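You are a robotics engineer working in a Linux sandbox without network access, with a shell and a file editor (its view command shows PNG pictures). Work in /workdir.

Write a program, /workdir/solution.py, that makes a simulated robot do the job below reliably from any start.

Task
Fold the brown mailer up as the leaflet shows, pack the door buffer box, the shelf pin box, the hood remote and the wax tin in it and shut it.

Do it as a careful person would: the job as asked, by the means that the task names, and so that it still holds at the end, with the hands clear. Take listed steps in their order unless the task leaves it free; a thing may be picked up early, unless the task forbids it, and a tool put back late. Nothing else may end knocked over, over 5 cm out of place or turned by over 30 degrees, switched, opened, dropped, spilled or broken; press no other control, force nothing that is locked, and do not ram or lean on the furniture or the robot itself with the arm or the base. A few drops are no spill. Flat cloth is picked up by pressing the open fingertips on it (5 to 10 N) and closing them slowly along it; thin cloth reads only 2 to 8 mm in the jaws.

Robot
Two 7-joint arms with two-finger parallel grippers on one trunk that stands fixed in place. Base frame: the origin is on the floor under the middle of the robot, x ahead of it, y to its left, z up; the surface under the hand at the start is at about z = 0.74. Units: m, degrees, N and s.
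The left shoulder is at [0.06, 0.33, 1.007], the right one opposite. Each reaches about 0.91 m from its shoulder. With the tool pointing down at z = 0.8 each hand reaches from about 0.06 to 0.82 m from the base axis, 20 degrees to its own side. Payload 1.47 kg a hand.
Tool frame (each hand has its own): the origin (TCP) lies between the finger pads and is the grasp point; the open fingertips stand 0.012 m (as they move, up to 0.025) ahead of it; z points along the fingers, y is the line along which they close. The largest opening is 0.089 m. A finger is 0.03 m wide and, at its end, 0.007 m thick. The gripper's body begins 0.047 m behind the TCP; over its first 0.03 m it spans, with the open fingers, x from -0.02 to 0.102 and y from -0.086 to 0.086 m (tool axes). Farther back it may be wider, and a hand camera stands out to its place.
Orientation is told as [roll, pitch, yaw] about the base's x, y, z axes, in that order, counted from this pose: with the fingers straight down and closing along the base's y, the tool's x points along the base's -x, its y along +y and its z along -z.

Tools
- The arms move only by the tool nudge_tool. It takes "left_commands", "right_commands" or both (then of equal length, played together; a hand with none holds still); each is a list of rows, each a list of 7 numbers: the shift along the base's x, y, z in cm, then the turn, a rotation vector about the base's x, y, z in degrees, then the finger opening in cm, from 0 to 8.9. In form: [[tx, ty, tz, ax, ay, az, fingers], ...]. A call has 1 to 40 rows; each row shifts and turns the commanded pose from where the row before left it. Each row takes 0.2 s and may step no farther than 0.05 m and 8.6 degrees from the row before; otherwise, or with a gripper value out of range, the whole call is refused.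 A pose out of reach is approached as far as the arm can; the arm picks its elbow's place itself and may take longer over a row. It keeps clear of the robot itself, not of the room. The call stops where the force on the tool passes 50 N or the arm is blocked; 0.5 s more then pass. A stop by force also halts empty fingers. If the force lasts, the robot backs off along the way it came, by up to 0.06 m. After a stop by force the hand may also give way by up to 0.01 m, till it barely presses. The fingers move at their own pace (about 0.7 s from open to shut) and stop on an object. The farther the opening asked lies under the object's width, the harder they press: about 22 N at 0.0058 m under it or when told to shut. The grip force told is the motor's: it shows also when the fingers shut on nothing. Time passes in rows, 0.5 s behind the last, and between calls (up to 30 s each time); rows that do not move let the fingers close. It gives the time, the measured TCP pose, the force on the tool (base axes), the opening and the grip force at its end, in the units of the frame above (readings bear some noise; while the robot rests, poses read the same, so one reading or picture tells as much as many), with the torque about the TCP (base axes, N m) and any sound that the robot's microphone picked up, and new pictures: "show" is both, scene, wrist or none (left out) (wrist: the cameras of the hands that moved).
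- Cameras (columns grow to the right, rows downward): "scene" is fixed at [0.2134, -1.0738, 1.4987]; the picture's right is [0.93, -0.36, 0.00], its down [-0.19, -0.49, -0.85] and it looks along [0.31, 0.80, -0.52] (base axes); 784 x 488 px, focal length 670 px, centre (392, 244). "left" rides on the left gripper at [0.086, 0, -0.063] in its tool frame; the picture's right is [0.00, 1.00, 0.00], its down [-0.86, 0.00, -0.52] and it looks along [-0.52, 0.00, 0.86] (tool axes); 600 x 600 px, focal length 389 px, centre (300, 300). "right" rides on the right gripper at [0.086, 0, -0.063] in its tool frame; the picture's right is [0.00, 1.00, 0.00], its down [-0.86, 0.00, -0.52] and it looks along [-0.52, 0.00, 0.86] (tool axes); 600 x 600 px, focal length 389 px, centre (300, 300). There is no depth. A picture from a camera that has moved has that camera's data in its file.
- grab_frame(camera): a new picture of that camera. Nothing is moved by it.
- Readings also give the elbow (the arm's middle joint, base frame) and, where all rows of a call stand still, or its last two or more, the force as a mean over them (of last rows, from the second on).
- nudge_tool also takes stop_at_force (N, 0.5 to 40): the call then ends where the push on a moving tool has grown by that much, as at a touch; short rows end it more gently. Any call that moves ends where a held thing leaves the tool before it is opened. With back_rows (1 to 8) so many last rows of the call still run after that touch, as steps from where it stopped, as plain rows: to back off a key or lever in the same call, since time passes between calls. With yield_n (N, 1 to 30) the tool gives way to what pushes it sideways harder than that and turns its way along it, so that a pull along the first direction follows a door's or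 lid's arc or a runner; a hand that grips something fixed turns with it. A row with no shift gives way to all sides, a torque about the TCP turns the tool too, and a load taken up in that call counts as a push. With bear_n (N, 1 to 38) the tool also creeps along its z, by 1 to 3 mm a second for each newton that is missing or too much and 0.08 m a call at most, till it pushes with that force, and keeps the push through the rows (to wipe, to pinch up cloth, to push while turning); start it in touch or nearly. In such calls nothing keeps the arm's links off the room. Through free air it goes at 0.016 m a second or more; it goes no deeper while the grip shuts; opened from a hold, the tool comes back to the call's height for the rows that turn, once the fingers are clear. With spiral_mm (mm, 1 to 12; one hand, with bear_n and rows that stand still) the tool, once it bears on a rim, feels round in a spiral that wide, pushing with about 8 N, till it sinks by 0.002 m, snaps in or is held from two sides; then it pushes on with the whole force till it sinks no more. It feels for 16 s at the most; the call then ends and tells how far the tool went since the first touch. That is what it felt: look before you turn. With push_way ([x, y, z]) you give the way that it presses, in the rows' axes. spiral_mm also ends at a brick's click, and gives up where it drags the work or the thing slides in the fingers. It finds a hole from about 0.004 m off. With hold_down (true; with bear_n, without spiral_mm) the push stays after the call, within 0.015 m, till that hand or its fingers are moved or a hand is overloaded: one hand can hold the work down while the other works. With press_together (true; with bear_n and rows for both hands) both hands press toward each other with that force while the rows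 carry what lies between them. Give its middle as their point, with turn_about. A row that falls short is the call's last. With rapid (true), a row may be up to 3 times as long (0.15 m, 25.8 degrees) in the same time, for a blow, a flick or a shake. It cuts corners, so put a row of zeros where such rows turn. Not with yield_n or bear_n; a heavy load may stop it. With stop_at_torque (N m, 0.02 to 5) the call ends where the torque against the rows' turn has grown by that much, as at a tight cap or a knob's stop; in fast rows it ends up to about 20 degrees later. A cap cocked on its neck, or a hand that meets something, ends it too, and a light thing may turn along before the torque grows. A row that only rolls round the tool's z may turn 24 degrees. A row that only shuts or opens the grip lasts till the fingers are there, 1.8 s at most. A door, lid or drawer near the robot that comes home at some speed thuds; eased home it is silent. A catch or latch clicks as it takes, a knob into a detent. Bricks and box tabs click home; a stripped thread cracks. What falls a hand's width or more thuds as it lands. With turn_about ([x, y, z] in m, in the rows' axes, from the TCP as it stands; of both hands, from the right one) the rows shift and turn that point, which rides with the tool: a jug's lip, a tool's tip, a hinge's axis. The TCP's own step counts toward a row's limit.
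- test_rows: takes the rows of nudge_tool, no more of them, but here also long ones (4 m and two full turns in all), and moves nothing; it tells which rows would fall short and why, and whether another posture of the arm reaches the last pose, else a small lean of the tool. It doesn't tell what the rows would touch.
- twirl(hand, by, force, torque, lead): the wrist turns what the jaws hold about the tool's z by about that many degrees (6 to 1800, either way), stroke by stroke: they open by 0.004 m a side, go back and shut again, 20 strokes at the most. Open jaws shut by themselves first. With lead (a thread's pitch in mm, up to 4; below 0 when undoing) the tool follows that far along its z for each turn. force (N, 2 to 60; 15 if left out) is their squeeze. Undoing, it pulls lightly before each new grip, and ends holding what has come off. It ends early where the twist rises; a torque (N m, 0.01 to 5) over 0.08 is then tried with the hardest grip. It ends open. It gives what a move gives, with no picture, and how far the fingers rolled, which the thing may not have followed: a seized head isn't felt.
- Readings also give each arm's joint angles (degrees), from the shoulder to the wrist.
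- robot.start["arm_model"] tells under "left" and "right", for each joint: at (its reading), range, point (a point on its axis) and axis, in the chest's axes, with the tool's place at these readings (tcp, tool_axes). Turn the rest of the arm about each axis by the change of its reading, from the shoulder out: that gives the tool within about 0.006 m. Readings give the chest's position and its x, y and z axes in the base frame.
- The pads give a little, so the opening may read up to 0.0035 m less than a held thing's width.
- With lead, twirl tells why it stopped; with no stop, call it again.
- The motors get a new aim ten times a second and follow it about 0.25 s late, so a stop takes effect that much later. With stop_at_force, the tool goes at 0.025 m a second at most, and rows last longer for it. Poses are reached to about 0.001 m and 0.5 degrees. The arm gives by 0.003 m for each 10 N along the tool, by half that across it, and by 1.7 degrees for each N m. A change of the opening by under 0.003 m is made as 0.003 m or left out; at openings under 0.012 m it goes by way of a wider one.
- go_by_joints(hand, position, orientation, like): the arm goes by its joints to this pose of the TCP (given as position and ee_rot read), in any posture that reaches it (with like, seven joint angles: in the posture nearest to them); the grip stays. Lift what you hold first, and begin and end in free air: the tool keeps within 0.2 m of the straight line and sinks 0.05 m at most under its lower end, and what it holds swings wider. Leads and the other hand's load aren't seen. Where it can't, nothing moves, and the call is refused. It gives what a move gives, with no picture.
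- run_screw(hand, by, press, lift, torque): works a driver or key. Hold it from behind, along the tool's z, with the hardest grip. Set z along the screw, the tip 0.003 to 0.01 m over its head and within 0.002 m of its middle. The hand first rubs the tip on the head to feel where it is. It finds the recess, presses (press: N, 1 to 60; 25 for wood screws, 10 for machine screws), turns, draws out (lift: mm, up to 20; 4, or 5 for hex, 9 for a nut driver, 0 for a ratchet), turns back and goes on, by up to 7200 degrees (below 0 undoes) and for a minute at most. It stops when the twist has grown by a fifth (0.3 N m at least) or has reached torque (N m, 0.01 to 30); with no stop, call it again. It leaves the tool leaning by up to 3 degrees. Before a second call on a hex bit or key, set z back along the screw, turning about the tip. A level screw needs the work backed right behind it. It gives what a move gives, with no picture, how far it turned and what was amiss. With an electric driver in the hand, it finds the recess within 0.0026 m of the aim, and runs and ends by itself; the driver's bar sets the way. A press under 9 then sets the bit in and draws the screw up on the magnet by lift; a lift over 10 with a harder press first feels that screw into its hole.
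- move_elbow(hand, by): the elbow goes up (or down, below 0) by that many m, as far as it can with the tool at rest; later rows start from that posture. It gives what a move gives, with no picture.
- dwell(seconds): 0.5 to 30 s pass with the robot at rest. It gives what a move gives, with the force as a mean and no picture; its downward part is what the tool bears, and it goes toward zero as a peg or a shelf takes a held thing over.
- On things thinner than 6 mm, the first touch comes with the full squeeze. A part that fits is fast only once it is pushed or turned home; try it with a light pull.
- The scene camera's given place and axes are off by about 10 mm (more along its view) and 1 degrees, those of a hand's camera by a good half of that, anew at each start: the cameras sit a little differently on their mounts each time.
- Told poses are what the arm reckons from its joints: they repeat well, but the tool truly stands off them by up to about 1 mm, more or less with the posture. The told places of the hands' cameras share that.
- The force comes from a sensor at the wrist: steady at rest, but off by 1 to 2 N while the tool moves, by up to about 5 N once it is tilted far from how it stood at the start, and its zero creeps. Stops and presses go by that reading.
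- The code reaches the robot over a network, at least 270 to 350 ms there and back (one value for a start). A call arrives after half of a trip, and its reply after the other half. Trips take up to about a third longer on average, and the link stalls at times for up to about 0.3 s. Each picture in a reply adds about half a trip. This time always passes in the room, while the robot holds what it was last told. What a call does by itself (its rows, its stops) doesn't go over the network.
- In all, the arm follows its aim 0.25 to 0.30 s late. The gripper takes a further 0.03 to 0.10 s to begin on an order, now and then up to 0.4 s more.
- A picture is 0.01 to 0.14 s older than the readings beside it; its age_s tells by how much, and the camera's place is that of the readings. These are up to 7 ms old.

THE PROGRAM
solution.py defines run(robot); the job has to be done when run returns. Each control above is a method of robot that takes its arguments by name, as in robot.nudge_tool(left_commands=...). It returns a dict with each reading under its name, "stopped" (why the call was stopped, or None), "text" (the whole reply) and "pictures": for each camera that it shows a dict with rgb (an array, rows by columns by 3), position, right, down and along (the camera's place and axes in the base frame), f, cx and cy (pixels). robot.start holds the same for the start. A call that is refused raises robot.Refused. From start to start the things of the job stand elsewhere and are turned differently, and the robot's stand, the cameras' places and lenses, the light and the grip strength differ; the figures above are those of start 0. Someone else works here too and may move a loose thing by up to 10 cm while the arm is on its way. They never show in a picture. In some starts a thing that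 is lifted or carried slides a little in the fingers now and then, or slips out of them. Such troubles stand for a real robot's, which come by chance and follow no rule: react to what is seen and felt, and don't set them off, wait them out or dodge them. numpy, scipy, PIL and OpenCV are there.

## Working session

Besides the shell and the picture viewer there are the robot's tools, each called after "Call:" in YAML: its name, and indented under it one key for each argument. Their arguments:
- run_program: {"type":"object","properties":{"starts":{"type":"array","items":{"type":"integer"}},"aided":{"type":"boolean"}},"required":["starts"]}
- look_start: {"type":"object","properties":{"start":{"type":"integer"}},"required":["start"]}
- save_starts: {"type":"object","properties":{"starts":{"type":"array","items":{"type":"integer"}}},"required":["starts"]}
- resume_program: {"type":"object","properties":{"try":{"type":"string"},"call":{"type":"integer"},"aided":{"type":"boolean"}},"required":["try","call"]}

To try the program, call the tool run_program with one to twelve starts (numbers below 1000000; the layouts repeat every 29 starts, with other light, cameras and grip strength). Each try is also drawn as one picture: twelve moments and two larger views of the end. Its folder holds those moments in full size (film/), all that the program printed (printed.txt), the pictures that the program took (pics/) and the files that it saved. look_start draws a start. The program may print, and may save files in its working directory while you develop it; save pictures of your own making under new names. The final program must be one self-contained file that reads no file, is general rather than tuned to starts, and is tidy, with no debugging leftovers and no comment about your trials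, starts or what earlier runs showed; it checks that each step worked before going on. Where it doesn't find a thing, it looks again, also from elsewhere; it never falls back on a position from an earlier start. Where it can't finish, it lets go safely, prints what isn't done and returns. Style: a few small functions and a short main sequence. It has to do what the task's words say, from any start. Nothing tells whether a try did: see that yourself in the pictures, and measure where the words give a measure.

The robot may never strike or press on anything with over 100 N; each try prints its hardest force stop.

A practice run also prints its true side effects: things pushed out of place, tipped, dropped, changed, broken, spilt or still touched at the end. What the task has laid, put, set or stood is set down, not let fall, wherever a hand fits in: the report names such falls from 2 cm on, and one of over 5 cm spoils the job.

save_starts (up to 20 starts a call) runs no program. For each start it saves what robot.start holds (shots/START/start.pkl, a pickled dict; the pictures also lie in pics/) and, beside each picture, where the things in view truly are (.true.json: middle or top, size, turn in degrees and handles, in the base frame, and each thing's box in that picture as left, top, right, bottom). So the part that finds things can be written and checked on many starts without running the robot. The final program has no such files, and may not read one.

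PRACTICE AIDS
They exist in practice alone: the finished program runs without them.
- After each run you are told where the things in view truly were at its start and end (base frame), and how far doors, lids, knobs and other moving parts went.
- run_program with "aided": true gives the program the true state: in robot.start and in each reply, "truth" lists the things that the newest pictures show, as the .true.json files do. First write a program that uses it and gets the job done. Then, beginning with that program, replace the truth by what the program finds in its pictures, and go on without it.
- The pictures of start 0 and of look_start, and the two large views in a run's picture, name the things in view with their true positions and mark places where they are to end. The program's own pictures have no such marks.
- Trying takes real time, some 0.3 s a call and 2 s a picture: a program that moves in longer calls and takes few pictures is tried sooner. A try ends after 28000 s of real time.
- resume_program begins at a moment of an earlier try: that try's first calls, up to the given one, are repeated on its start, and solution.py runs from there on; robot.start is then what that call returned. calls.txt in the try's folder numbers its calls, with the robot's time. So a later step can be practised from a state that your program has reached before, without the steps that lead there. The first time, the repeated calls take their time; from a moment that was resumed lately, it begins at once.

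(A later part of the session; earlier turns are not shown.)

```bash
cd /workdir; cat src/f_fold.py
```

```text
# ---------------------------------------------------------------- folding the walls

def against(frame, point, side, axes):
    """Shut fingertips beside a point in the card, just touching it from that side."""
    return frame.pose(point + side * (1.5 + 15 * abs(axes[:, 0] @ side) + 7 * abs(axes[:, 1] @ side)), axes)


def come_down(bot, h, pose, height=110):
    """Go over the pose with the fingertips at this height, and down to it."""
    bot.move(h, pose.at_height(height + 25), pose)


def pin_down(bot, h, pose, force=24):
    come_down(bot, h, pose.shifted(15 * UP))
    bot.hold(h, pose, force)


def on_flap(frame, h):
    return frame.pose((0, h * 203, 6), attitude(h * 90, 12, h * 90), 76)


def front_pose(frame, angle, gap=0):
    """The flank of the shut fingers lifts the front wall by its edge, then their tips push on its face."""
    lean = ramp(angle, [20, 120], [5, 14])
    axes = leaning(-90, [-lean, -ramp(angle, [40, 120], [0, 12])])
    crease, along, below = vec(-59 - gap, -48, 1.5), vec(-cos(angle), 0, sin(angle)), vec(-sin(angle), 0, -cos(angle))
    if angle >= 90 - lean:
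        return against(frame, crease + ramp(angle, [78, 130], [49, 46]) * along, below, axes)
    edge = crease + 62 * along + 1.5 * below + (ramp(angle, [0, 4, 20, 45], [0, 1, 1, 0]), 0, 0)
    return frame.pose(edge + axes[:, 2] * ramp(angle, [0, 60], [10, 13]) - 7 * vec(cos(lean), 0, sin(lean)), axes)


def fold_front(bot, scene):
    frame, start = scene.frame, max(scene.folds['front'] - 3, 0)
    park(bot, frame, {LEFT: 0, RIGHT: -90}, width=0)
    pin_down(bot, LEFT, frame.pose((28, -22, 3), attitude(0, 40, 80)))
    first = front_pose(frame, start, 10)
    bot.move(RIGHT, first.shifted(frame.axes @ (0, -80, 0)).at_height(110), first.at_height(90), first)
    bot.move(RIGHT, *[front_pose(frame, a) for a in span(start, 143, 3)], step=4)
    bot.move(RIGHT, *[front_pose(frame, a, 5) for a in span(135, 70, 10)])
    bot.shift(RIGHT, frame.axes @ (-20, -60, 60))
    bot.let_up([LEFT], 60)
    scene.check(any_angle('front', 68))


def pry(bot, frame, h, edge, crease, normal, axes, force, last):
    """Lift a flat panel by the friction of one pad on its cut edge. Tells whether it came along."""
    def pad(angle, bite, low):
        return frame.pose(crease + rot(axis, angle) @ (edge - crease - bite * normal) + low * UP, axes, 60, normal)

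    def push(angle):
        return rot(axis, -angle) @ frame.axes.T @ (bot.force(h) - idle)

    axis = np.cross(edge - crease, UP)
    come_down(bot, h, pad(0, -7, 25), 100)
    idle = bot.force(h)
    low, bite = max(bot.touch(h, pad(0, -7, 0)) - 2, -4.5), 2
    bot.move(h, pad(0, -7, low))
    for _ in range(6):
        low -= push(0)[2] < 2.5
        bot.move(h, pad(0, bite, low), step=1.5)
        missing = force - push(0) @ (normal - 0.6 * UP)
        if missing < 1:
            break
        bite += np.clip(0.8 * missing, 2, 5)
    for angle in range(7, last + 1, 7):
        bite += 0.7 * (angle < 30)
        bot.move(h, *[pad(a, bite, ramp(a, [0, 20], [low, 0.5]))
                      for a in span(angle - 7, angle, 200 / np.linalg.norm(axis))[1:]])
        felt = push(angle) @ normal
        if felt < 1.5:
            break
        bite += np.clip(0.7 * (force - felt), -2, 3)
    bot.move(h, pad(angle - 4, -10, 0), step=6)
    return felt >= 1.5


def back_pose(frame, angle, gap=None):
    """One open finger behind the right wing leads the lid and the back wall over."""
    axes = leaning(-90, [ramp(angle, [15, 35], [8, 0]), -ramp(angle, [60, 130], [20, 8])])
    gap = -ramp(angle, [8, 12, 30, 45], [0, 3, 3, 0]) if gap is None else gap
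    u, z, _ = 167 * level(angle) - ramp(angle, [8, 25], [17, 22]) * level(max(angle, 90))
    return frame.pose((59 + u + gap, -120, 1.5 + z), axes, 76, (1, 0, 0))


def lift_back(bot, scene):
    """Pry the lid off the table by its wing, and push it up as far as the holding hand allows."""
    frame, start = scene.frame, scene.folds['back'] - 2
    park(bot, frame, {LEFT: 90, RIGHT: -108}, width=56)
    pin_down(bot, LEFT, frame.pose((-8, 50, 6), attitude(90, 12, 90), 56))
    if start > 4 or pry(bot, frame, RIGHT, vec(221, -117, 0), vec(59, -117, 0), level(-18),
                        leaning(-108, 6 * level(-18) + 18 * level(-108)), 6, 49):
        start = start if start > 4 else 8
        bot.move(RIGHT, *[back_pose(frame, a, 10) for a in span(start + 27, start, 14)])
        bot.move(RIGHT, *[back_pose(frame, a) for a in span(start, 82, 3)], step=12)
        bot.move(RIGHT, *[back_pose(frame, a) for a in span(75, 30, 8)], step=25)
    bot.shift(RIGHT, frame.axes @ (5, -30, 70))
    bot.let_up([LEFT], 60)
    scene.check(any_angle('back', 33), [{'lid': 1}])


def fold_back(bot, scene):
    frame, start = scene.frame, scene.folds['back']
    park(bot, frame, {LEFT: 90, RIGHT: -90}, width=76)
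    pin_down(bot, LEFT, on_flap(frame, LEFT))
    first = back_pose(frame, start - 3, 8)
    bot.move(RIGHT, first.shifted(frame.axes @ (0, -60, 70)), first.shifted(50 * UP), first)
    bot.move(RIGHT, *[back_pose(frame, a) for a in span(start, 149, 5)])
    bot.move(RIGHT, *[back_pose(frame, a) for a in span(140, 60, 8)], step=25)
    bot.shift(RIGHT, frame.axes @ (0, -100, 0))
    bot.let_up([LEFT], 60)
    scene.check(any_angle('back', 69))


def back_ear_pose(frame, s, wall, angle, gap=0):
    """The hand lies low beside the ear, under the wing, and stands up as it comes in."""
    angles, tilt = [20, 45, 70, 90, 115, 140, 165], rot((0, 1, 0), 90 - wall)
    axes = attitude(s * ramp(angle, angles, [0, 30, 60, 85, 90, 90, 90]), ramp(angle, angles, [45, 42, 36, 24, 16, 16, 22]),
                    s * ramp(angle, angles, [90, 112, 120, 125, 150, 180, 180]))
    behind = level(s * angle)
    point = tilt @ (40 * level(s * (angle + 90)) + ramp(angle, [20, 70], [20, 14]) * UP)
    return against(frame, point + (59, s * 95, 1.5) + gap * behind, tilt @ behind, axes)


def front_ear_pose(frame, s, wall, angle, gap=0):
    """The upright hand turns with the ear, whose wall first stands up under the push and then leans back."""
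    wall = ramp(angle, [0, 25, 70, 100], [wall, 88, 88, 62])
    point = rot((0, 1, 0), wall - 90) @ (ramp(angle, [40, 80, 125, 150], [38, 34, 34, 38]) * level(s * (90 - angle))
                                         + ramp(angle, [80, 100], [56, 18]) * UP)
    u, v, _ = point + (-59, s * 95, 0) + (16.5 + gap) * level(s * (180 - angle))
    return frame.pose((u, v, 25), attitude(-s * angle))


def fold_ears(bot, scene, s):
    frame, folds = scene.frame, scene.folds
    park(bot, frame, {s: 0, -s: -s * 90}, width=0)
    pin_down(bot, -s, on_flap(frame, -s))
    if folds['back ear', s] < 65:
        pose, start = partial(back_ear_pose, frame, s, folds['back']), folds['back ear', s] - 15
        outside = pose(start, 8).shifted(frame.axes @ (10, s * 70, 60))
        bot.move(s, outside.at_height(110), outside, pose(start, 8))
        bot.move(s, *map(pose, [*span(start, 162, 5), *span(150, 70, 8)]))
        bot.shift(s, frame.axes @ (0, s * 40, 60))
    if folds['front ear', s] < 65:
        pose, start = partial(front_ear_pose, frame, s, folds['front']), folds['front ear', s]
        bot.move(s, bot.aim[s].at_height(110), pose(start, 14).at_height(110), pose(start, 14))
        bot.move(s, *map(pose, [*span(start, 162, 5), *span(150, 70, 8)]))
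        bot.shift(s, frame.axes @ (0, s * 20, 90))
    bot.let_up([-s], 60)
    scene.check(any_angle('front', folds['front']), any_angle('back', folds['back']),
                any_angle(('back ear', s), 82), any_angle(('front ear', s), 82))


# ---------------------------------------------------------------- rolling the side walls in

def flap_point(outer, top, inner, along):
    """How far out from the side's crease, and how high, a point on the inner wall's back lies."""
    return (63.1 * level(outer) + 6.7 * level(top) + along * level(inner) + 1.5 * level(inner - 90))[:2] + (0, 1.5)


def shut_at(frame, s, out, z):
    """Shut fingertips with their inner face this far out from the side's crease."""
    return frame.pose((-8, s * (105.3 + out), z), attitude(180))


def astride(frame, s, out, z, width, lean=0):
    """Open fingers astride the side wall, the inner one this far out from its crease."""
    return frame.pose((-8, s * (98.3 + out), z), attitude(180, lean, s * 90), width, (0, -s, 0))


def raising_pose(frame, s, angle, gap=0):
    """The fingers lift the flap by its end, then push on its back."""
    outer = ramp(angle, [22, 67, 94, 136], [0, 14, 45, 92])
    out, z = flap_point(outer, outer + ramp(angle, [22, 67], [0, 10]), angle, 60.4 if angle < 90 else 44)
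    return shut_at(frame, s, out + gap, z - 16.4 * (angle < 90))


def rolling_pose(frame, s, angle):
    out, z = flap_point(90, ramp(angle, [185, 215], [155, 180]), angle, ramp(angle, [185, 215, 245], [37, 44, 55]))
    return astride(frame, s, out, z, 2 - out, ramp(angle, [185, 215], [13, 0]))


def drawing_pose(frame, h, wall):
    """Open fingertips on the bevels of two ears whose walls stand at this angle."""
    u, z, _ = rot(UP, wall) @ (50.6, 44, 0)
    return frame.pose((0, h * ramp(wall, [60, 90], [100, 97]), z - ramp(wall, [60, 70], [0.5, 1.5])),
                      attitude(h * 90), min(104 + 2 * u, OPEN))


def draw_ears_together(bot, frame, h):
    """Bear lightly on two ears and close the fingers till their walls stand upright; then take a deeper
    hold and do it again. Tells whether the ears are held."""
    first = drawing_pose(frame, h, 54)
    for attempt in range(4):
        bot.move(h, bot.aim[h].shifted(25 * UP), first.shifted(20 * UP))
        bot.touch(h, first)
        bot.move(h, *[drawing_pose(frame, h, a) for a in span(57, 88, 3)])
        if attempt and bot.force(h)[2] > 2:
            return True
    return False


def roll_in(bot, frame, s):
    """Crease the standing flap's top, lead its inner wall down and press the tabs home.
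    Tells whether the two walls lie together."""
    bot.move(s, *[shut_at(frame, s, *at) for at in ((-2, 79), (-8, 75), (-14, 70), (-16, 66))], step=5)
    bot.move(s, pressed(s, shut_at(frame, s, -19, 66), 11), step=3)
    bot.move(s, shut_at(frame, s, -15, 65), step=6)
    bot.move(s, astride(frame, s, -30, 70, 70), astride(frame, s, -30, 69, 70, 13),
             *[rolling_pose(frame, s, a) for a in span(185, 245, 6)], step=6, turn=4)
    bot.move(s, *[astride(frame, s, out, 14.5, width) for out, width in ((-18, 20), (-12, 14), (-3, 0))], step=3)
    thickness = bot.grip(s, 0)
    bot.grip(s, 24)
    bot.shift(s, 70 * UP)
    bot.move(s, shut_at(frame, s, -10, 82))
    bot.move(s, shut_at(frame, s, -10, 67))
    bot.move(s, pressed(s, shut_at(frame, s, -10, 66), 24), step=4)
    bot.move(s, shut_at(frame, s, -10, 68), shut_at(frame, s, -10, 110), step=8)
    return 6 < thickness < 12


def flap_angle(scene, s):
    return sum(scene.folds[name, s] for name in ('outer', 'top', 'inner'))


def fold_side(bot, scene, s):
    frame, start, out = scene.frame, flap_angle(scene, s), level(s * 90)
    park(bot, frame, {s: 180, -s: -s * 90}, width=30)
    pin_down(bot, -s, frame.pose((0, -s * 35, 6), attitude(-s * 90, 24, -s * 90), 30))
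    rolled = False
    if start > 15 or pry(bot, frame, s, 228.5 * out, 165.5 * out, out, attitude(180, 6, s * 90), 7.5, 63):
        start = np.clip(start, 22, 85)
        first = raising_pose(frame, s, start, 10)
        bot.move(s, first.at_height(bot.aim[s].at[2] - TABLE), first)
        bot.move(s, *[raising_pose(frame, s, a) for a in span(start, 136, 4)], step=12)
        bot.move(s, shut_at(frame, s, 90, 100), shut_at(frame, s, 90, 79))
        bot.let_up([-s], 90)
        if flap_angle(scene, -s) > 250:
            pin_down(bot, -s, frame.pose((0, -s * 95, 66), attitude(-s * 90)), 10)
        rolled = (flap_angle(scene, -s) > 250 or draw_ears_together(bot, frame, -s)) and roll_in(bot, frame, s)
    bot.let_up([-s], 50)
    shapes = [(90, 90, 90)] * int(rolled) + [(0, 0, 0), (0, 0, 22), (15, 5, 30), (30, 5, 30), (45, 10, 30), (55, 50, 30), (60, 60, 60)]
    walls = {'front': 90, 'back': 90, **{(ear, side): 88 for ear in ('front ear', 'back ear') for side in BOTH}}
    scene.check([dict(zip((('outer', s), ('top', s), ('inner', s)), shape)) for shape in shapes],
                [walls] * int(rolled) + [{name: scene.folds[name] for name in walls}])
```

```bash
cd /workdir; cat src/c_bot.py src/d_scene.py
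```

```text
# ---------------------------------------------------------------- the robot

def shoulder(h):
    return vec(60, 330 * h, 1007)


def outward(h, point):
    return level(azimuth_of(point - shoulder(h)))


def fill_in(poses, step, turn):
    """The poses after the first, with more between them where they lie too far apart for a row."""
    path = []
    for a, b in zip(poses, poses[1:]):
        twist = turn_of(b.axes @ a.axes.T)
        count = max(1, int(np.ceil(max(np.linalg.norm(b.at - a.at) / step, np.linalg.norm(twist) / turn) - 1e-6)))
        path += [Pose(a.at + (b.at - a.at) * k, Rotation.from_rotvec(twist * k, degrees=True).as_matrix() @ a.axes,
                      a.width + (b.width - a.width) * k) for k in np.arange(1, count + 1) / count]
    return path


def row(a, b):
    return np.r_[(b.at - a.at) / 10, turn_of(b.axes @ a.axes.T), np.clip(b.width, 0, OPEN) / 10].tolist()


def swing(h, start, goal):
    """The way between two poses on which the wrist rolls the way round that it can."""
    rolls, leans = (np.array(part) for part in zip(*[(roll_of(h, p.axes), lean_of(p.axes)) for p in (start, goal)]))
    return [Pose(start.at + (goal.at - start.at) * k, leaning(-h * (rolls @ (1 - k, k)), (1 - k, k) @ leans),
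                 goal.width) for k in np.linspace(0, 1, int(np.ptp(rolls) / 90) + 2)[1:]]


class Bot:
    """The robot in mm, with the pose that each hand was last told."""

    def __init__(self, robot):
        self.robot, self.reply = robot, robot.start
        self.cameras = {h: Camera() for h in BOTH}
        self.aim = {h: self.pose(h) for h in BOTH}

    def read(self, h, name):
        return np.array(self.reply[f'{NAME[h]}_{name}'])

    def pose(self, h):
        axes = Rotation.from_euler('xyz', self.read(h, 'ee_rot'), degrees=True).as_matrix() @ TOOL_DOWN
        return Pose(self.read(h, 'position') * 1000, axes, min(float(self.read(h, 'width')) * 1000, OPEN))

    def force(self, h):
        return self.read(h, 'contact_force')

    def tip(self, h):
        at, axes, width = self.pose(h)
        return at + axes[:, 2] * tip_length(width)

    def aim_here(self, h):
        self.aim[h] = self.pose(h).opened(self.aim[h].width)

    def fell_short(self, h):
        pose, aim = self.pose(h), self.aim[h]
        return (np.linalg.norm(pose.at - aim.at) > 5 + np.linalg.norm(self.force(h))
                or np.linalg.norm(turn_of(pose.axes @ aim.axes.T)) > 4)

    def move_both(self, ways, step=35, turn=7, **options):
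        """Lead each hand through its poses. Tells whether they got to the end."""
        paths = {h: fill_in([self.aim[h], *way], step, turn) for h, way in ways.items()}
        count = max(map(len, paths.values()))
        for first in range(0, count, 40):
            rows = {}
            for h, path in paths.items():
                poses = [self.aim[h]] + [path[min(i, len(path) - 1)] for i in range(first, min(first + 40, count))]
                rows[NAME[h] + '_commands'], self.aim[h] = list(map(row, poses, poses[1:])), poses[-1]
            self.reply = self.robot.nudge_tool(**rows, **options)
            short = [h for h in paths if self.reply['stopped'] or 'bear_n' not in options and self.fell_short(h)]
            for h in paths if 'bear_n' in options else short:
                self.aim_here(h)
            if short:
                return False
        return True

    def move(self, h, *way, **options):
        return self.move_both({h: way}, **options)

    def shift(self, h, by, **options):
        return self.move(h, self.aim[h].shifted(by), **options)

    def grip(self, h, width):
        self.move(h, self.aim[h].opened(width))
        return self.pose(h).width

    def travel(self, stops):
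        """Take each hand through free air by way of its stops. Tells whether they got there."""
        ways = {h: [pose for a, b in zip([self.aim[h], *way], way) for pose in swing(h, a, b)]
                for h, way in stops.items()}
        return self.move_both(ways, turn=8.4)

    def jump(self, h, pose):
        """Go to the pose by the joints, with the elbow high and well away from the other arm."""
        angles = Rotation.from_matrix(pose.axes @ TOOL_DOWN).as_euler('xyz', degrees=True)
        like = [5, -10, 0, 110, 0, 75, 10 - roll_of(h, pose.axes)]
        try:
            self.reply = self.robot.go_by_joints(hand=NAME[h], position=(pose.at / 1000).tolist(),
                                                 orientation=angles.tolist(), like=like)
            self.aim_here(h)
        except self.robot.Refused:
            self.travel({h: [pose]})

    def view(self, h):
        return View(self.robot.grab_frame(camera=NAME[h])['pictures'][NAME[h]], self.cameras[h])

    def touch(self, h, pose):
        """Lower the hand past the pose till it touches. Tells how high above the pose that was."""
        self.move(h, pose.shifted(6 * UP))
        self.move(h, pose.shifted(-8 * UP), step=1.5, stop_at_force=2.5)
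        return self.pose(h).at[2] - pose.at[2]

    def bear(self, h, force):
        """Press down and keep pressing, making up for the way the arm gives outward."""
        give = 0.33 * force * outward(h, self.aim[h].at)
        self.move(h, *[self.aim[h].shifted(-k * give) for k in (0, 0.2, 0.5, 0.75, 0.9, 1, 1, 1, 1, 1)],
                  bear_n=force, hold_down=True, push_way=[0, 0, -1])

    def hold(self, h, pose, force):
        self.touch(h, pose)
        self.bear(h, force)

    def let_up(self, hands, height):
        """Ease off what the hands press on, and lift them."""
        goals, ways = {h: self.pose(h).opened(self.aim[h].width).shifted(height * UP) for h in hands}, {}
        for h in hands:
            ease = max(self.force(h)[2], 0) * (0.33 * outward(h, self.aim[h].at) + UP / 1.5)
            ways[h] = [self.aim[h].shifted(k * ease) for k in (0.25, 0.5, 0.75, 1, 1)]
        self.move_both(ways)
        for _ in range(3):
            for h in hands:
                self.aim_here(h)
            if self.move_both({h: [goal] for h, goal in goals.items()}, step=12):
                return


def pressed(h, pose, depth):
    """The aim that presses down at the pose, making up for the way the arm gives outward."""
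    return pose.shifted(-depth * (UP + 0.45 * outward(h, pose.at)))


# ---------------------------------------------------------------- keeping track

# Where the right hand looks from: its fingertips, its camera's azimuth and its lean toward that.
SURVEY = [((395, -230, 410), 165, 12), ((620, -170, 280), 0, 0), ((560, -114, 305), -90, 0)]
OTHER_LOOKS = [((560, -420, 300), -90, 0), ((640, -300, 300), 180, 0), ((480, -380, 280), 0, 0)]


def look_poses(look):
    (x, y, z), camera, lean = look
    return {h: BASE.pose((x, -h * y, z), attitude(-h * camera, lean, -h * camera), OPEN) for h in BOTH}


def both_views(bot):
    """Pictures from both hands, which are in free air. An elbow that has wandered off is brought back first."""
    for h in BOTH:
        if abs(bot.read(h, 'joint angles')[2]) > 20:
            bot.jump(h, bot.aim[h])
    return [bot.view(h) for h in BOTH]


def views_from(bot, poses):
    high = {h: bot.aim[h].at_height(max(bot.aim[h].at[2] - TABLE, 260)) for h in poses}
    bot.travel({h: [high[h], pose] for h, pose in poses.items()})
    return both_views(bot)


def park(bot, frame, cameras, height=130, width=None):
    """Take the hands up and out beside the mailer, and turn their cameras to these azimuths there."""
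    stops = {}
    for h, camera in cameras.items():
        aim = bot.aim[h]
        goal = Pose(frame.world((-15, h * 255, height)), frame.axes @ attitude(camera),
                    aim.width if width is None else width)
        risen = aim.at_height(max(aim.at[2] - TABLE, 130))
        stops[h] = [risen, risen._replace(at=vec(*goal.at[:2], risen.at[2]),
                                          axes=attitude(-h * roll_of(h, aim.axes))), goal]
    bot.travel(stops)


def any_angle(name, expected, most=110):
    """Choices for a crease: the expected angle first."""
    return [{name: angle} for angle in (expected, *range(0, most + 1, 8))]


class Scene:
    """What is known of the table, the mailer and the things."""

    def __init__(self, bot):
        self.bot = bot
        for h, pose in look_poses(SURVEY[0]).items():
            bot.grip(h, OPEN)
            bot.jump(h, pose)
        views = []
        for look in SURVEY + OTHER_LOOKS:
            views += views_from(bot, look_poses(look))
            if len(views) >= 2 * len(SURVEY):
                self.mailer, seen = fit_mailer(views, search_mailer(views, {}), calibrate=True,
                                               reaches=(24, 16, 10, 6, 4, 3, 3))
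                self.things = {name: search_thing(name, views, DESK) for name in KINDS}
                if seen > 0.5 and all(self.things.values()):
                    break
        else:
            raise Failed('the mailer and the four things were not all found')
        bare = bare_table(views)
        self.edge = near_edge(bare)
        covered = sum(DESK.footprint(each) for each in (self.mailer, *self.things.values()))
        self.table = bare | (distance_from(covered) < 25) & (self.edge.local(DESK.points)[..., 0] > 0)
        self.goal = work_place(self)

    @property
    def frame(self):
        return self.mailer.frame

    @property
    def folds(self):
        return self.mailer.folds

    def check(self, *choices):
        """Look at the mailer from both sides; measure its place, and its creases among these choices."""
        for turn in (0, 45, -45):
            beside = Frame(*self.frame.world(MIDDLE / 2)[:2], self.edge.yaw)
            park(self.bot, beside, {h: h * (90 + turn) for h in BOTH}, 250, OPEN)
            views = both_views(self.bot)
            mailer = Mailer(self.frame, {**self.folds, **{k: v for each in choices for k, v in each[0].items()}})
            for _ in range(3):
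                for each in choices:
                    mailer = choose_folds(views, mailer, each)
                loose = [name for name, angle in mailer.folds.items() if angle]
                mailer, seen = fit_mailer(views, slide_mailer(views, mailer), loose)
            if seen > 0.4:
                self.mailer = mailer
                return seen
        raise Failed('the mailer is not as it should be')

    def in_box(self, thing):
        u, v, _ = self.frame.local(thing.frame.origin)
        return abs(u) < 50 and abs(v) < 85 and self.folds['outer', LEFT] > 80

    def search(self, name):
        """Look for a thing that is not where it was, from one place after another."""
        for look in SURVEY[::-1] + OTHER_LOOKS:
            thing = search_thing(name, views_from(self.bot, look_poses(look)), DESK)
            if thing:
                self.things[name] = Thing(name, thing.frame, 3 * self.in_box(thing))
                self.check()
                return
        raise Failed(f'the {name} was not found')


def distance_from(mask):
    return cv2.distanceTransform(np.uint8(mask == 0), cv2.DIST_L2, 5) * DESK.step


def until(done, step, what, tries=3):
    """Repeat the step till it is seen to be done."""
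    for _ in range(tries):
        if done():
            return
        step()
    if not done():
        raise Failed(f'{what} did not work')
```

```bash
cd /workdir; cat src/g_pack.py; cat dev/log.py dev/e.py dev/tr.sh dev/lg.sh
```

```text
# ---------------------------------------------------------------- packing

# In the order of packing: where the fingers have room to set a thing down, and where it is pushed to from there.
STOWAGE = {'hood remote': (vec(-5, 26, 0), vec(-5, 61, 0)), 'door buffer box': (vec(-5, -25, 0), vec(-5, -55, 0)),
           'shelf pin box': (vec(-11, 4, 0), vec(33, 4, 0)), 'wax tin': (vec(-21, 4, 0), vec(-21, 4, 0))}


def push_home(bot, frame, h, thing):
    """Push the thing along the box's floor with shut fingers, from where it was set down to its place."""
    def behind(at, gap):
        tip = at - way * (thing.width / 2 + 12 + gap) + 8 * UP
        return frame.pose(tip, attitude(h * 90, ramp(tip[0], [-44, -5], [12, -3])) if way[0] else attitude(180))

    spot, place = STOWAGE[thing.name]
    way = np.sign(place - spot)
    if way.any():
        start = behind(spot, 3 if way[0] else 6)
        bot.move(h, start.shifted(28 * UP))
        if bot.move(h, start, step=10, stop_at_force=8):
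            bot.move(h, behind(place, 0), behind(place, 8), step=8, stop_at_force=8)


def find_packed(bot, scene, h, name, expected=True):
    """Take the hand up and see where the thing is: in the box, or else on the table."""
    frame, aim, views = scene.frame, bot.aim[h], []
    bot.move(h, aim.shifted(frame.axes @ (-5, 0, 45)), aim.shifted(frame.axes @ (-15, 0, 0)).at_height(190))
    if abs(frame.local(aim.at)[1]) < LANE - 30:
        bot.travel({h: [frame.pose((-38, h * 6, 150), attitude(-h * 90), OPEN)]})
        views.append(bot.view(h))
        scene.check()
    for floor in (3, 20) if views else ():
        thing = search_thing(name, views, around(scene.frame, 120, 3), floor, 0.35 if expected else 0.5)
        if thing and scene.in_box(thing):
            scene.things[name] = thing
            return
    scene.search(name)


def set_in(bot, frame, h, goal):
    """Carry what the hand holds round the lid and over the wall, and lower it to the goal.
    Where that fails, stand it on the table again. Tells whether it stands on the box's floor."""
    lifted, high = bot.aim[h].shifted(32 * UP), goal.at[2] - TABLE + 76
    lane = [lifted._replace(at=frame.world((u, h * LANE, lifted.at[2] - TABLE)), axes=axes)
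            for u, axes in ((frame.local(lifted.at)[0], lifted.axes), (-10, goal.axes))]
    over = [lane[1].at_height(high), goal.shifted(frame.axes @ (-10, 0, 76)), goal.at_height(high)]
    if bot.move(h, lifted) and bot.travel({h: lane}) and bot.move(h, *over) and holds(bot, h):
        height = lower(bot, h, goal)
        if height < 22:
            return height < 12
    if holds(bot, h):
        bot.move(h, bot.aim[h].at_height(high), over[0], lane[1])
        lower(bot, h, lane[1].shifted(-32 * UP))
    return False


def carry_in(bot, scene, name):
    frame, (spot, place) = scene.frame, STOWAGE[name]
    height = 3 if spot[1] != place[1] else 6
    h, thing = pick(bot, scene, name, height)
    if reach_of(h, thing.frame.origin) > FAR:
        return put_aside(bot, scene, h, thing, work_zone(frame, frame))
    goal = frame.pose(spot + (height + 3) * UP, attitude(h * 90 if place[0] > spot[0] else 180), thing.width)
    stands = set_in(bot, frame, h, goal.opened(bot.aim[h].width))
    bot.grip(h, thing.width + 5)
    if stands:
        bot.shift(h, 30 * UP)
        push_home(bot, frame, h, thing)
    find_packed(bot, scene, h, name, stands)


def put_right(bot, scene, name):
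    """Bring a thing that lies at the wrong place in the box to its own."""
    frame, thing, h = scene.frame, scene.things[name], RIGHT
    u, v, _ = frame.local(thing.frame.origin)
    park(bot, frame, {h: 180}, 160, 0)
    slide(bot, h, thing, frame.world(STOWAGE[name][0]) - thing.frame.origin,
          frame.axes @ leaning(180, [ramp(u, [-10, 35], [0, -18]), ramp(v, [-70, -45, 45, 70], [14, 0, 0, -14])]))
    bot.travel({h: [frame.pose((-15, 0, 120), attitude(h * 90 if name == 'shelf pin box' else 180))]})
    push_home(bot, frame, h, thing)
    find_packed(bot, scene, h, name)


def pack(bot, scene, name):
    until(lambda: scene.things[name].floor, partial(carry_in, bot, scene, name), f'packing the {name}', 6)
    if np.linalg.norm(scene.frame.local(scene.things[name].frame.origin) - STOWAGE[name][1]) > 14:
        put_right(bot, scene, name)


# ---------------------------------------------------------------- shutting the lid

def hold_rim(bot, frame, h):
    """Press on a side wall, one fingertip lying across it."""
    pose = frame.pose((-28, h * 106, 67), attitude(h * 90, 10, h * 90), 36)
    bot.move(h, pose.shifted(frame.axes @ (-20, h * 40, 60)), pose.shifted(15 * UP))
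    bot.touch(h, pose)
    bot.shift(h, frame.axes @ (0, -h * 2, -2))
    bot.bear(h, 28)


def wing_pose(frame, s, angle, gap=0):
    angles, tilt = [0, 90, 130, 165], rot((0, 1, 0), ramp(angle, [0, 15, 90, 160], [0, -8, 0, 7]))
    axes = leaning(180, [ramp(angle, angles, [0, 0, -8, -18]), s * ramp(angle, angles, [24, 25, 22, 8])])
    behind = tilt @ level(s * angle)
    return against(frame, tilt @ (55 * UP + 40 * level(s * (angle + 90))) + (59, s * 86.5, 64.5) + gap * behind, behind, axes)


def fold_wing(bot, scene, s):
    frame, start = scene.frame, scene.folds['wing', s]
    park(bot, frame, {s: 180, -s: -s * 90}, width=0)
    hold_rim(bot, frame, -s)
    first = wing_pose(frame, s, start, 14)
    bot.move(s, first.shifted(frame.axes @ (-60, s * 90, 30)), first.shifted(frame.axes @ (5, s * 70, 15)), first)
    bot.move(s, *[wing_pose(frame, s, a) for a in span(start, 163, 5)], step=12)
    bot.move(s, *[wing_pose(frame, s, a) for a in span(155, 70, 8)])
    bot.shift(s, frame.axes @ (-20, s * 60, 20))
    bot.let_up([-s], 50)
    scene.check(any_angle(('wing', s), 86, 130))


def lid_point(lid, tuck, along, out=0):
    """A point on the tuck flap (on the lid, where `along` is below 0), `out` off the card's middle."""
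    def way(angle):
        return vec(-sin(angle), 0, cos(angle))

    angle = lid + tuck * (along > 0)
    return (59, 0, 64.5) + 115 * way(lid) + along * way(angle) + out * way(angle - 90)


def fork_pose(frame, angle, width=6, up=0):
    return frame.pose(lid_point(0, angle, 26 + up) + (0, 60, 0), rot((0, 1, 0), -angle) @ attitude(-90, 4, 90), width)


def crease_tuck(bot, scene):
    """Take the tuck flap between the fingers and twist it over."""
    frame, start = scene.frame, scene.folds['tuck']
    park(bot, frame, {LEFT: -90, RIGHT: -90}, width=24)
    hold_rim(bot, frame, RIGHT)
    bot.move(LEFT, bot.aim[LEFT].at_height(290), fork_pose(frame, start, 24, 45), fork_pose(frame, start, 24))
    bot.grip(LEFT, 6)
    bot.move(LEFT, *[fork_pose(frame, a) for a in (*span(start, 105, 5), *span(100, 55, 6))])
    bot.move(LEFT, fork_pose(frame, 55, 20), fork_pose(frame, 55, 20, 55))
    bot.move(LEFT, frame.pose((-40, 120, 275), attitude(-90), 20))
    bot.let_up([RIGHT], 50)
    scene.check(any_angle('tuck', 56))


def between(frame, front, back):
    """The left hand's two fingertips at these points."""
    apart = back - front
    return frame.pose((front + back) / 2 + (0, 45, 0), attitude(90, azimuth_of(apart[::2]), 180), np.linalg.norm(apart))


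def bending_pose(frame, tuck):
    """One finger behind the standing lid, the other drawing the tuck flap toward it."""
    front = lid_point(0, tuck, ramp(tuck, [80, 100], [36, 41]), ramp(tuck, [55, 90], [5, 1.5]))
    return between(frame, front, vec(63, 0, front[2]))


def leading_pose(frame, lid):
    angles = [0, 30, 60, 68]
    return between(frame, lid_point(lid, ramp(lid, angles, [117, 117, 116, 114]), ramp(lid, angles, [41, 37, 35, 33]), 1.5),
                   lid_point(lid, 0, -ramp(lid, angles, [18, 35, 44, 46]), 1.5))


def pushing_pose(frame, lid):
    back = lid_point(lid, 0, -46, 1.5)
    return between(frame, back - (68, 0, 0), back)


def check_lid(bot, scene):
    """A lid that is nearly shut is measured from behind, where its front edge shows against the table."""
    scene.check(any_angle('lid', 90), [{'tuck': 90}, {'tuck': 60}])
    if scene.folds['lid'] > 70:
        bot.travel({RIGHT: [scene.frame.pose((50, 0, 160), attitude(0), OPEN)]})
        mailer = Mailer(scene.frame, {**scene.folds, 'lid': 85, ('wing', LEFT): 90, ('wing', RIGHT): 90})
        scene.mailer, _ = fit_mailer([bot.view(RIGHT)], mailer, ['lid'])
        park(bot, scene.frame, {RIGHT: -90}, 250)


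def shut_lid(bot, scene):
    """Lead the lid down with its tuck flap drawn in, let the flap go behind the front wall and press the lid home."""
    frame = scene.frame
    park(bot, frame, {LEFT: 90, RIGHT: -90})
    hold_rim(bot, frame, RIGHT)
    first = bending_pose(frame, 55)
    bot.move(LEFT, bot.aim[LEFT].at_height(290), first.shifted(45 * UP), first.shifted(25 * UP))
    bot.move(LEFT, *[bending_pose(frame, a) for a in span(55, 117, 5)], step=10)
    bot.move(LEFT, *[leading_pose(frame, a) for a in span(0, 68, 3)])
    bot.move(LEFT, pushing_pose(frame, 68), step=5, turn=4)
    bot.move(LEFT, *[pushing_pose(frame, a) for a in span(68, 90, 3)])
    bot.move(LEFT, pressed(LEFT, bot.aim[LEFT], 5), step=3)
    bot.move(LEFT, bot.aim[LEFT].shifted(10 * UP), bot.aim[LEFT].shifted(70 * UP), step=10)
    bot.let_up([RIGHT], 50)
    check_lid(bot, scene)


# ---------------------------------------------------------------- the job

def the_steps(bot, scene):
    """In the leaflet's order: what is to be done, how it is seen to be done, and how it is done."""
    def bent(angle, *names):
        return lambda: all(scene.folds[name] > angle for name in names)

    def with_room(action, *side):
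        return lambda: (clear_away(bot, scene, scene.frame), action(bot, scene, *side))

    yield 'bringing the blank to the edge', lambda: scene.folds['front'] or in_place(scene), partial(drag, bot, scene), 9
    yield 'folding the front wall', bent(55, 'front'), with_room(fold_front), 3
    yield 'lifting the lid', bent(22, 'back'), with_room(lift_back), 4
    yield 'folding the back wall', bent(55, 'back'), with_room(fold_back), 3
    for s in (RIGHT, LEFT):
        yield f'folding the {NAME[s]} ears', bent(62, ('back ear', s), ('front ear', s)), with_room(fold_ears, s), 3
    for s in (RIGHT, LEFT):
        yield f'rolling the {NAME[s]} wall in', lambda s=s: flap_angle(scene, s) > 250, with_room(fold_side, s), 4
    for name in STOWAGE:
        yield f'packing the {name}', lambda name=name: scene.things[name].floor, partial(pack, bot, scene, name), 2
    for s in (RIGHT, LEFT):
        yield f'folding the {NAME[s]} wing', bent(66, ('wing', s)), partial(fold_wing, bot, scene, s), 3
    yield 'creasing the tuck flap', bent(40, 'tuck'), partial(crease_tuck, bot, scene), 3
    yield 'shutting the lid', bent(87, 'lid'), partial(shut_lid, bot, scene), 3


def let_go(bot):
    """Set down whatever a hand holds, and take both hands up."""
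    for h in BOTH:
        if bot.aim[h].width and holds(bot, h):
            lower(bot, h, bot.aim[h].at_height(28))
            bot.grip(h, bot.pose(h).width + 8)
    bot.let_up(BOTH, 80)


def run(robot):
    bot, steps = Bot(robot), [('the whole job',)]
    try:
        steps = list(the_steps(bot, Scene(bot)))
        while steps:
            what, done, action, tries = steps[0]
            until(done, action, what, tries)
            steps.pop(0)
        print('The mailer is folded, packed and shut.')
    except (Failed, robot.Refused) as trouble:
        print(f'Stopped: {trouble}. Not done:', ', '.join(step[0] for step in steps))
        let_go(bot)


# ======== dev layer
import pickle, time, traceback
np.set_printoptions(precision=1, suppress=True, linewidth=200)
Frame.__repr__ = lambda s: f'F({s.x:.1f},{s.y:.1f},{s.yaw:.1f})'
TR = {}; TRUTHS={}
import builtins
LOG=open('log.txt','w')
def print(*a,**k): builtins.print(*a,**{**k,'file':LOG},flush=True)
def resumed(bot,run):
    d=pickle.load(open(f'/workdir/runs/{run}/scene.pkl','rb')); sc=Scene.__new__(Scene); sc.bot=bot
    for h in BOTH: bot.cameras[h].error,bot.cameras[h].gain=d['cams'][h]
    sc.edge=Frame(d['edge'][0],0,d['edge'][1]); sh=DESK.points.shape[:2]; sc.table=np.unpackbits(d['table'])[:sh[0]*sh[1]].reshape(sh)>0
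    for c in ('scene','left','right'): bot.robot.grab_frame(camera=c)
    F,A=truth_mailer(); sc.mailer=Mailer(F,{k:v for k,v in A.items() if abs(v)>2}); sc.goal=work_place(sc); sc.things={}
    for n in KINDS:
        t=TR.get(n)
        if t: c=np.array(t['centre'])*1000; sc.things[n]=Thing(n,Frame(c[0],c[1],t['yaw']+90*(n=='hood remote')),3*(abs(F.local(c))[:2]<(59,95)).all())
    SC.append(sc); report(0,sc); return sc
def guarded(f):
    try: f()
    except Exception as e: print('FAILED',repr(e),[f'{f.name}:{f.lineno}' for f in traceback.extract_tb(e.__traceback__) if f.name not in ('g','<lambda>','until')]); builtins.print('FAILED')
def short(k): return (''.join(w[0] for w in k[0].split())+k[0][1]*(k[0] in('top','wing'))+'RxL'[k[1]+1]) if isinstance(k,tuple) else k[0]
def tkey(n):
    w=n.split(); s={'left':1,'right':-1}.get(w[0])
    if s is None: return w[0]
    return ({'front':'front ear','back':'back ear','outer':'outer','inner':'inner','wall':'top','lid':'wing'}[w[1]],s)
def truth_mailer():
    T=TR
    if 'brown mailer' not in T: return None
    m=T['brown mailer']; F=Frame(m['centre'][0]*1000,m['centre'][1]*1000,wrap(m['yaw']+90))
    if 'left outer wall' in T and 'right outer wall' in T:
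        d=np.array(T['left outer wall']['pivot'])-np.array(T['right outer wall']['pivot']); F=Frame(F.x,F.y,wrap(azimuth_of(d)-90))
    a={tkey(k):t['now'] for k,t in T.items() if 'now' in t}
    for k,t in T.items():
        if k.endswith(' ear') and k.split()[1] not in a:
            ax=np.array(t['axis']); ax=ax*np.sign(ax[2]+1e-9); a[k.split()[1]]=np.degrees(np.arctan2(ax[2],(F.axes.T@ax)[0]*(1 if 'back' in k else -1))) if ax[2]>.1 else 0
    return F,a
def inside(n):
    import inspect
    return any(f.function==n for f in inspect.stack(0)[:9])
class Spy:
    def __init__(s,r): s.r=r; s.start=r.start; s.Refused=r.Refused; s.n=0
    def __getattr__(s,k):
        def call(**kw):
            rep=getattr(s.r,k)(**kw); s.n+=1
            if k=='grab_frame' and rep.get('truth'):
                tr=rep['truth']; tr=tr['things'] if isinstance(tr,dict) else tr
                TR.update({t['name'].replace('brown mailer ',''):t for t in tr})
                TRUTHS[s.n]=(kw['camera'],tr,list(rep['pictures'][kw['camera']]['position'])); pickle.dump(TRUTHS,open('truths.pkl','wb'))
            for l in rep['text'].split('\n'):
                if k!='grab_frame' and not inside('let_up') and l and not l.startswith(('t:','left_','right_','chest','pictures')) and 'joints allow' not in l and 'changed by as much' not in l and not ('stop_at_force' in kw and 'grown' in l) and not l.startswith(QUIET): print(f'  >{s.n}',l[:150])
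            if k!='grab_frame': trace(s.n,k,kw,rep)
            return rep
        return call
TRACE=open('trace.txt','w'); SC=[]
def trace(n,k,kw,rep):
    import inspect
    F=SC[0].frame if SC else BASE; b=Bot.__new__(Bot); b.reply=rep
    names=[f.function for f in inspect.stack(0)[2:9] if f.function not in ('move','move_both','shift','g','<lambda>','until','do_job','f','with_room','guarded','run','<module>')][:2]
    o=f'{n} t{rep["t"]:.0f} '+'<'.join(names)+' '+(rep['stopped'] or '')[:12]
    for h in BOTH:
        mv=NAME[h]+'_commands' in kw or kw.get('hand')==NAME[h]
        if mv or np.linalg.norm(b.force(h))>2: o+=f" |{NAME[h][0].upper() if mv else NAME[h][0]} {F.local(b.tip(h))} F{F.axes.T@b.force(h)} w{b.pose(h).width:.0f}"+(f" q{b.read(h,'joint angles').round().astype(int)}" if mv else '')
    tr=rep.get('truth')
    if tr:
        tr=tr['things'] if isinstance(tr,dict) else tr; keepTR=dict(TR); TR.clear(); TR.update({t['name'].replace('brown mailer ',''):t for t in tr})
        t=truth_mailer(); TR.clear(); TR.update(keepTR)
        if t: o+=f' T{F.local(t[0].origin)[:2]} {wrap(t[0].yaw-F.yaw):.1f} '+' '.join(f'{short(k)}={v:.0f}' for k,v in t[1].items() if abs(v)>2)
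    TRACE.write(' '.join(o.split()).replace('[ ','[').replace(' ]',']')+'\n'); TRACE.flush()
QUIET=('hardest press','stops so far')
NOISE='let_up'
def hook(owner,name,after=None,before=None):
    f=getattr(owner,name) if owner else globals()[name]
    def g(*a,**k):
        if before: before(*a,**k)
        r=f(*a,**k)
        if after: after(r,*a,**k)
        return r
    setattr(owner,name,g) if owner else globals().__setitem__(name,g)
def report(seen,sc,*a):
    t=truth_mailer(); f=sc.frame
    if t:
        F,A=t; o=f'err{vec(f.x-F.x,f.y-F.y,wrap(f.yaw-F.yaw))} '+' '.join(f"{short(k)}={v:.0f}/{A.get(k,-99):.0f}" for k,v in sc.folds.items() if abs(v)>.5 or abs(A.get(k,0))>2)
    else: o=' '.join(f"{short(k)}={v:.0f}" for k,v in sc.folds.items() if abs(v)>.5)
    print(f'#{sc.bot.robot.n} {f} {seen or 0:.2f} {o}')
def keep(sc):
    pickle.dump(dict(cams={h:(c.error,c.gain) for h,c in sc.bot.cameras.items()},edge=(sc.edge.x,sc.edge.yaw),table=np.packbits(sc.table)),open('scene.pkl','wb'))
hook(Scene,'check',report,lambda *a:[TR.pop(k) for k in list(TR) if k not in KINDS])
hook(Scene,'__init__',lambda r,sc,b:(SC.append(sc),report(0,sc),print('edge',sc.edge),keep(sc)))
def thing_seen(r,name,views,chart,*a):
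    t=TR.get(name)
    if r is None: print('  not seen',name,t and t['centre'])
    elif t:
        e=vec(r.frame.x-t['centre'][0]*1000,r.frame.y-t['centre'][1]*1000,wrap(2*(r.frame.yaw-t['yaw']-90*(name=='hood remote')))/2*(name!='wax tin'))
        if abs(e).max()>3.5: print('  thing off',name,r.frame,e,len(views))
hook(None,'search_thing',thing_seen)
def is_short(r,b,h):
    if r and not inside('let_up'): print(f'  SHORT {b.robot.n}',NAME[h],b.pose(h).at-b.aim[h].at,turn_of(b.pose(h).axes@b.aim[h].axes.T),b.force(h),b.read(h,'joint angles').round())
hook(Bot,'fell_short',is_short)
hook(None,'free_spot',lambda r,sc,h,t,z:print(f'#{sc.bot.robot.n} aside',t.name,t.frame,r[:2]))
def rep(bot,F,tag='',hands=BOTH,q=False):
    print(f'  {bot.robot.n}',tag,*[f"|{NAME[h][0]} {F.local(bot.tip(h))} F{F.axes.T@bot.force(h)} w{bot.pose(h).width:.0f}"+(f" q{bot.read(h,'joint angles').round().astype(int)}" if q else '') for h in hands])
for _n in ('drag','fold_front','lift_back','fold_back','fold_ears','fold_side','carry_in','put_right','pull_out','fold_wing','crease_tuck','shut_lid'):
    hook(None,_n,None,lambda b,sc,*a,_n=_n:print(f'== {b.robot.n} {_n}',*[x for x in a if not isinstance(x,Thing)],f't={b.reply.get("t",0):.0f}'))
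hook(None,'pry',lambda r,b,*a:r or print('  pry failed',b.robot.n))
hook(None,'roll_in',lambda r,b,*a:print('  roll_in',r))
hook(None,'lower',lambda r,b,*a:abs(r)>2.5 and print('  lowered',round(r,1)))
def box_seen(r,b,sc,h,name,*a):
    r=sc.things[name]; t=TR.get(name); print('  in box',name,r.floor,sc.frame.local(r.frame.origin)[:2],t and (sc.frame.local(np.array(t['centre'])*1000),t['yaw'],t['tilt']))
hook(None,'find_packed',box_seen)
def boxed(sc):
    sc.mailer.folds.update({'front':90,'back':90,**{(n,s):89 for n in ('front ear','back ear','outer','top','inner') for s in BOTH}}); return sc
hook(None,'check_lid',lambda r,b,sc:report(0,sc))
def do_job(bot,scene):
    for what,done,action,tries in the_steps(bot,scene): until(done,action,what,tries)
def run(robot):
    bot=Bot(Spy(robot))
    def f():
        do_job(bot,Scene(bot)); builtins.print('DONE')
    guarded(f)
#!/bin/bash
# tr.sh run from to [q]
awk -v a=$2 -v b=$3 '$1>=a && $1<=b' /workdir/runs/$1/trace.txt | if [ -z "$4" ]; then sed 's/ q\[[^]]*\]//g'; else cat; fi | sed -E 's/ t[0-9]+ / /; s/stopped in r/STOP/; s/<[a-z_]*//; s/\.[0-9]*//g' | sed -E "s/ (${5:-XX})=-?[0-9]+//g" | cut -c1-210
#!/bin/bash
# lg.sh run [regex of folds to hide]
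sed -E "s/ (${2:-XX})=[-0-9]+\/[-0-9]+//g; s/\/-99//g; s/the commanded pose is now the measured one//; s/  +/ /g" /workdir/runs/$1/log.txt | cut -c1-190
```

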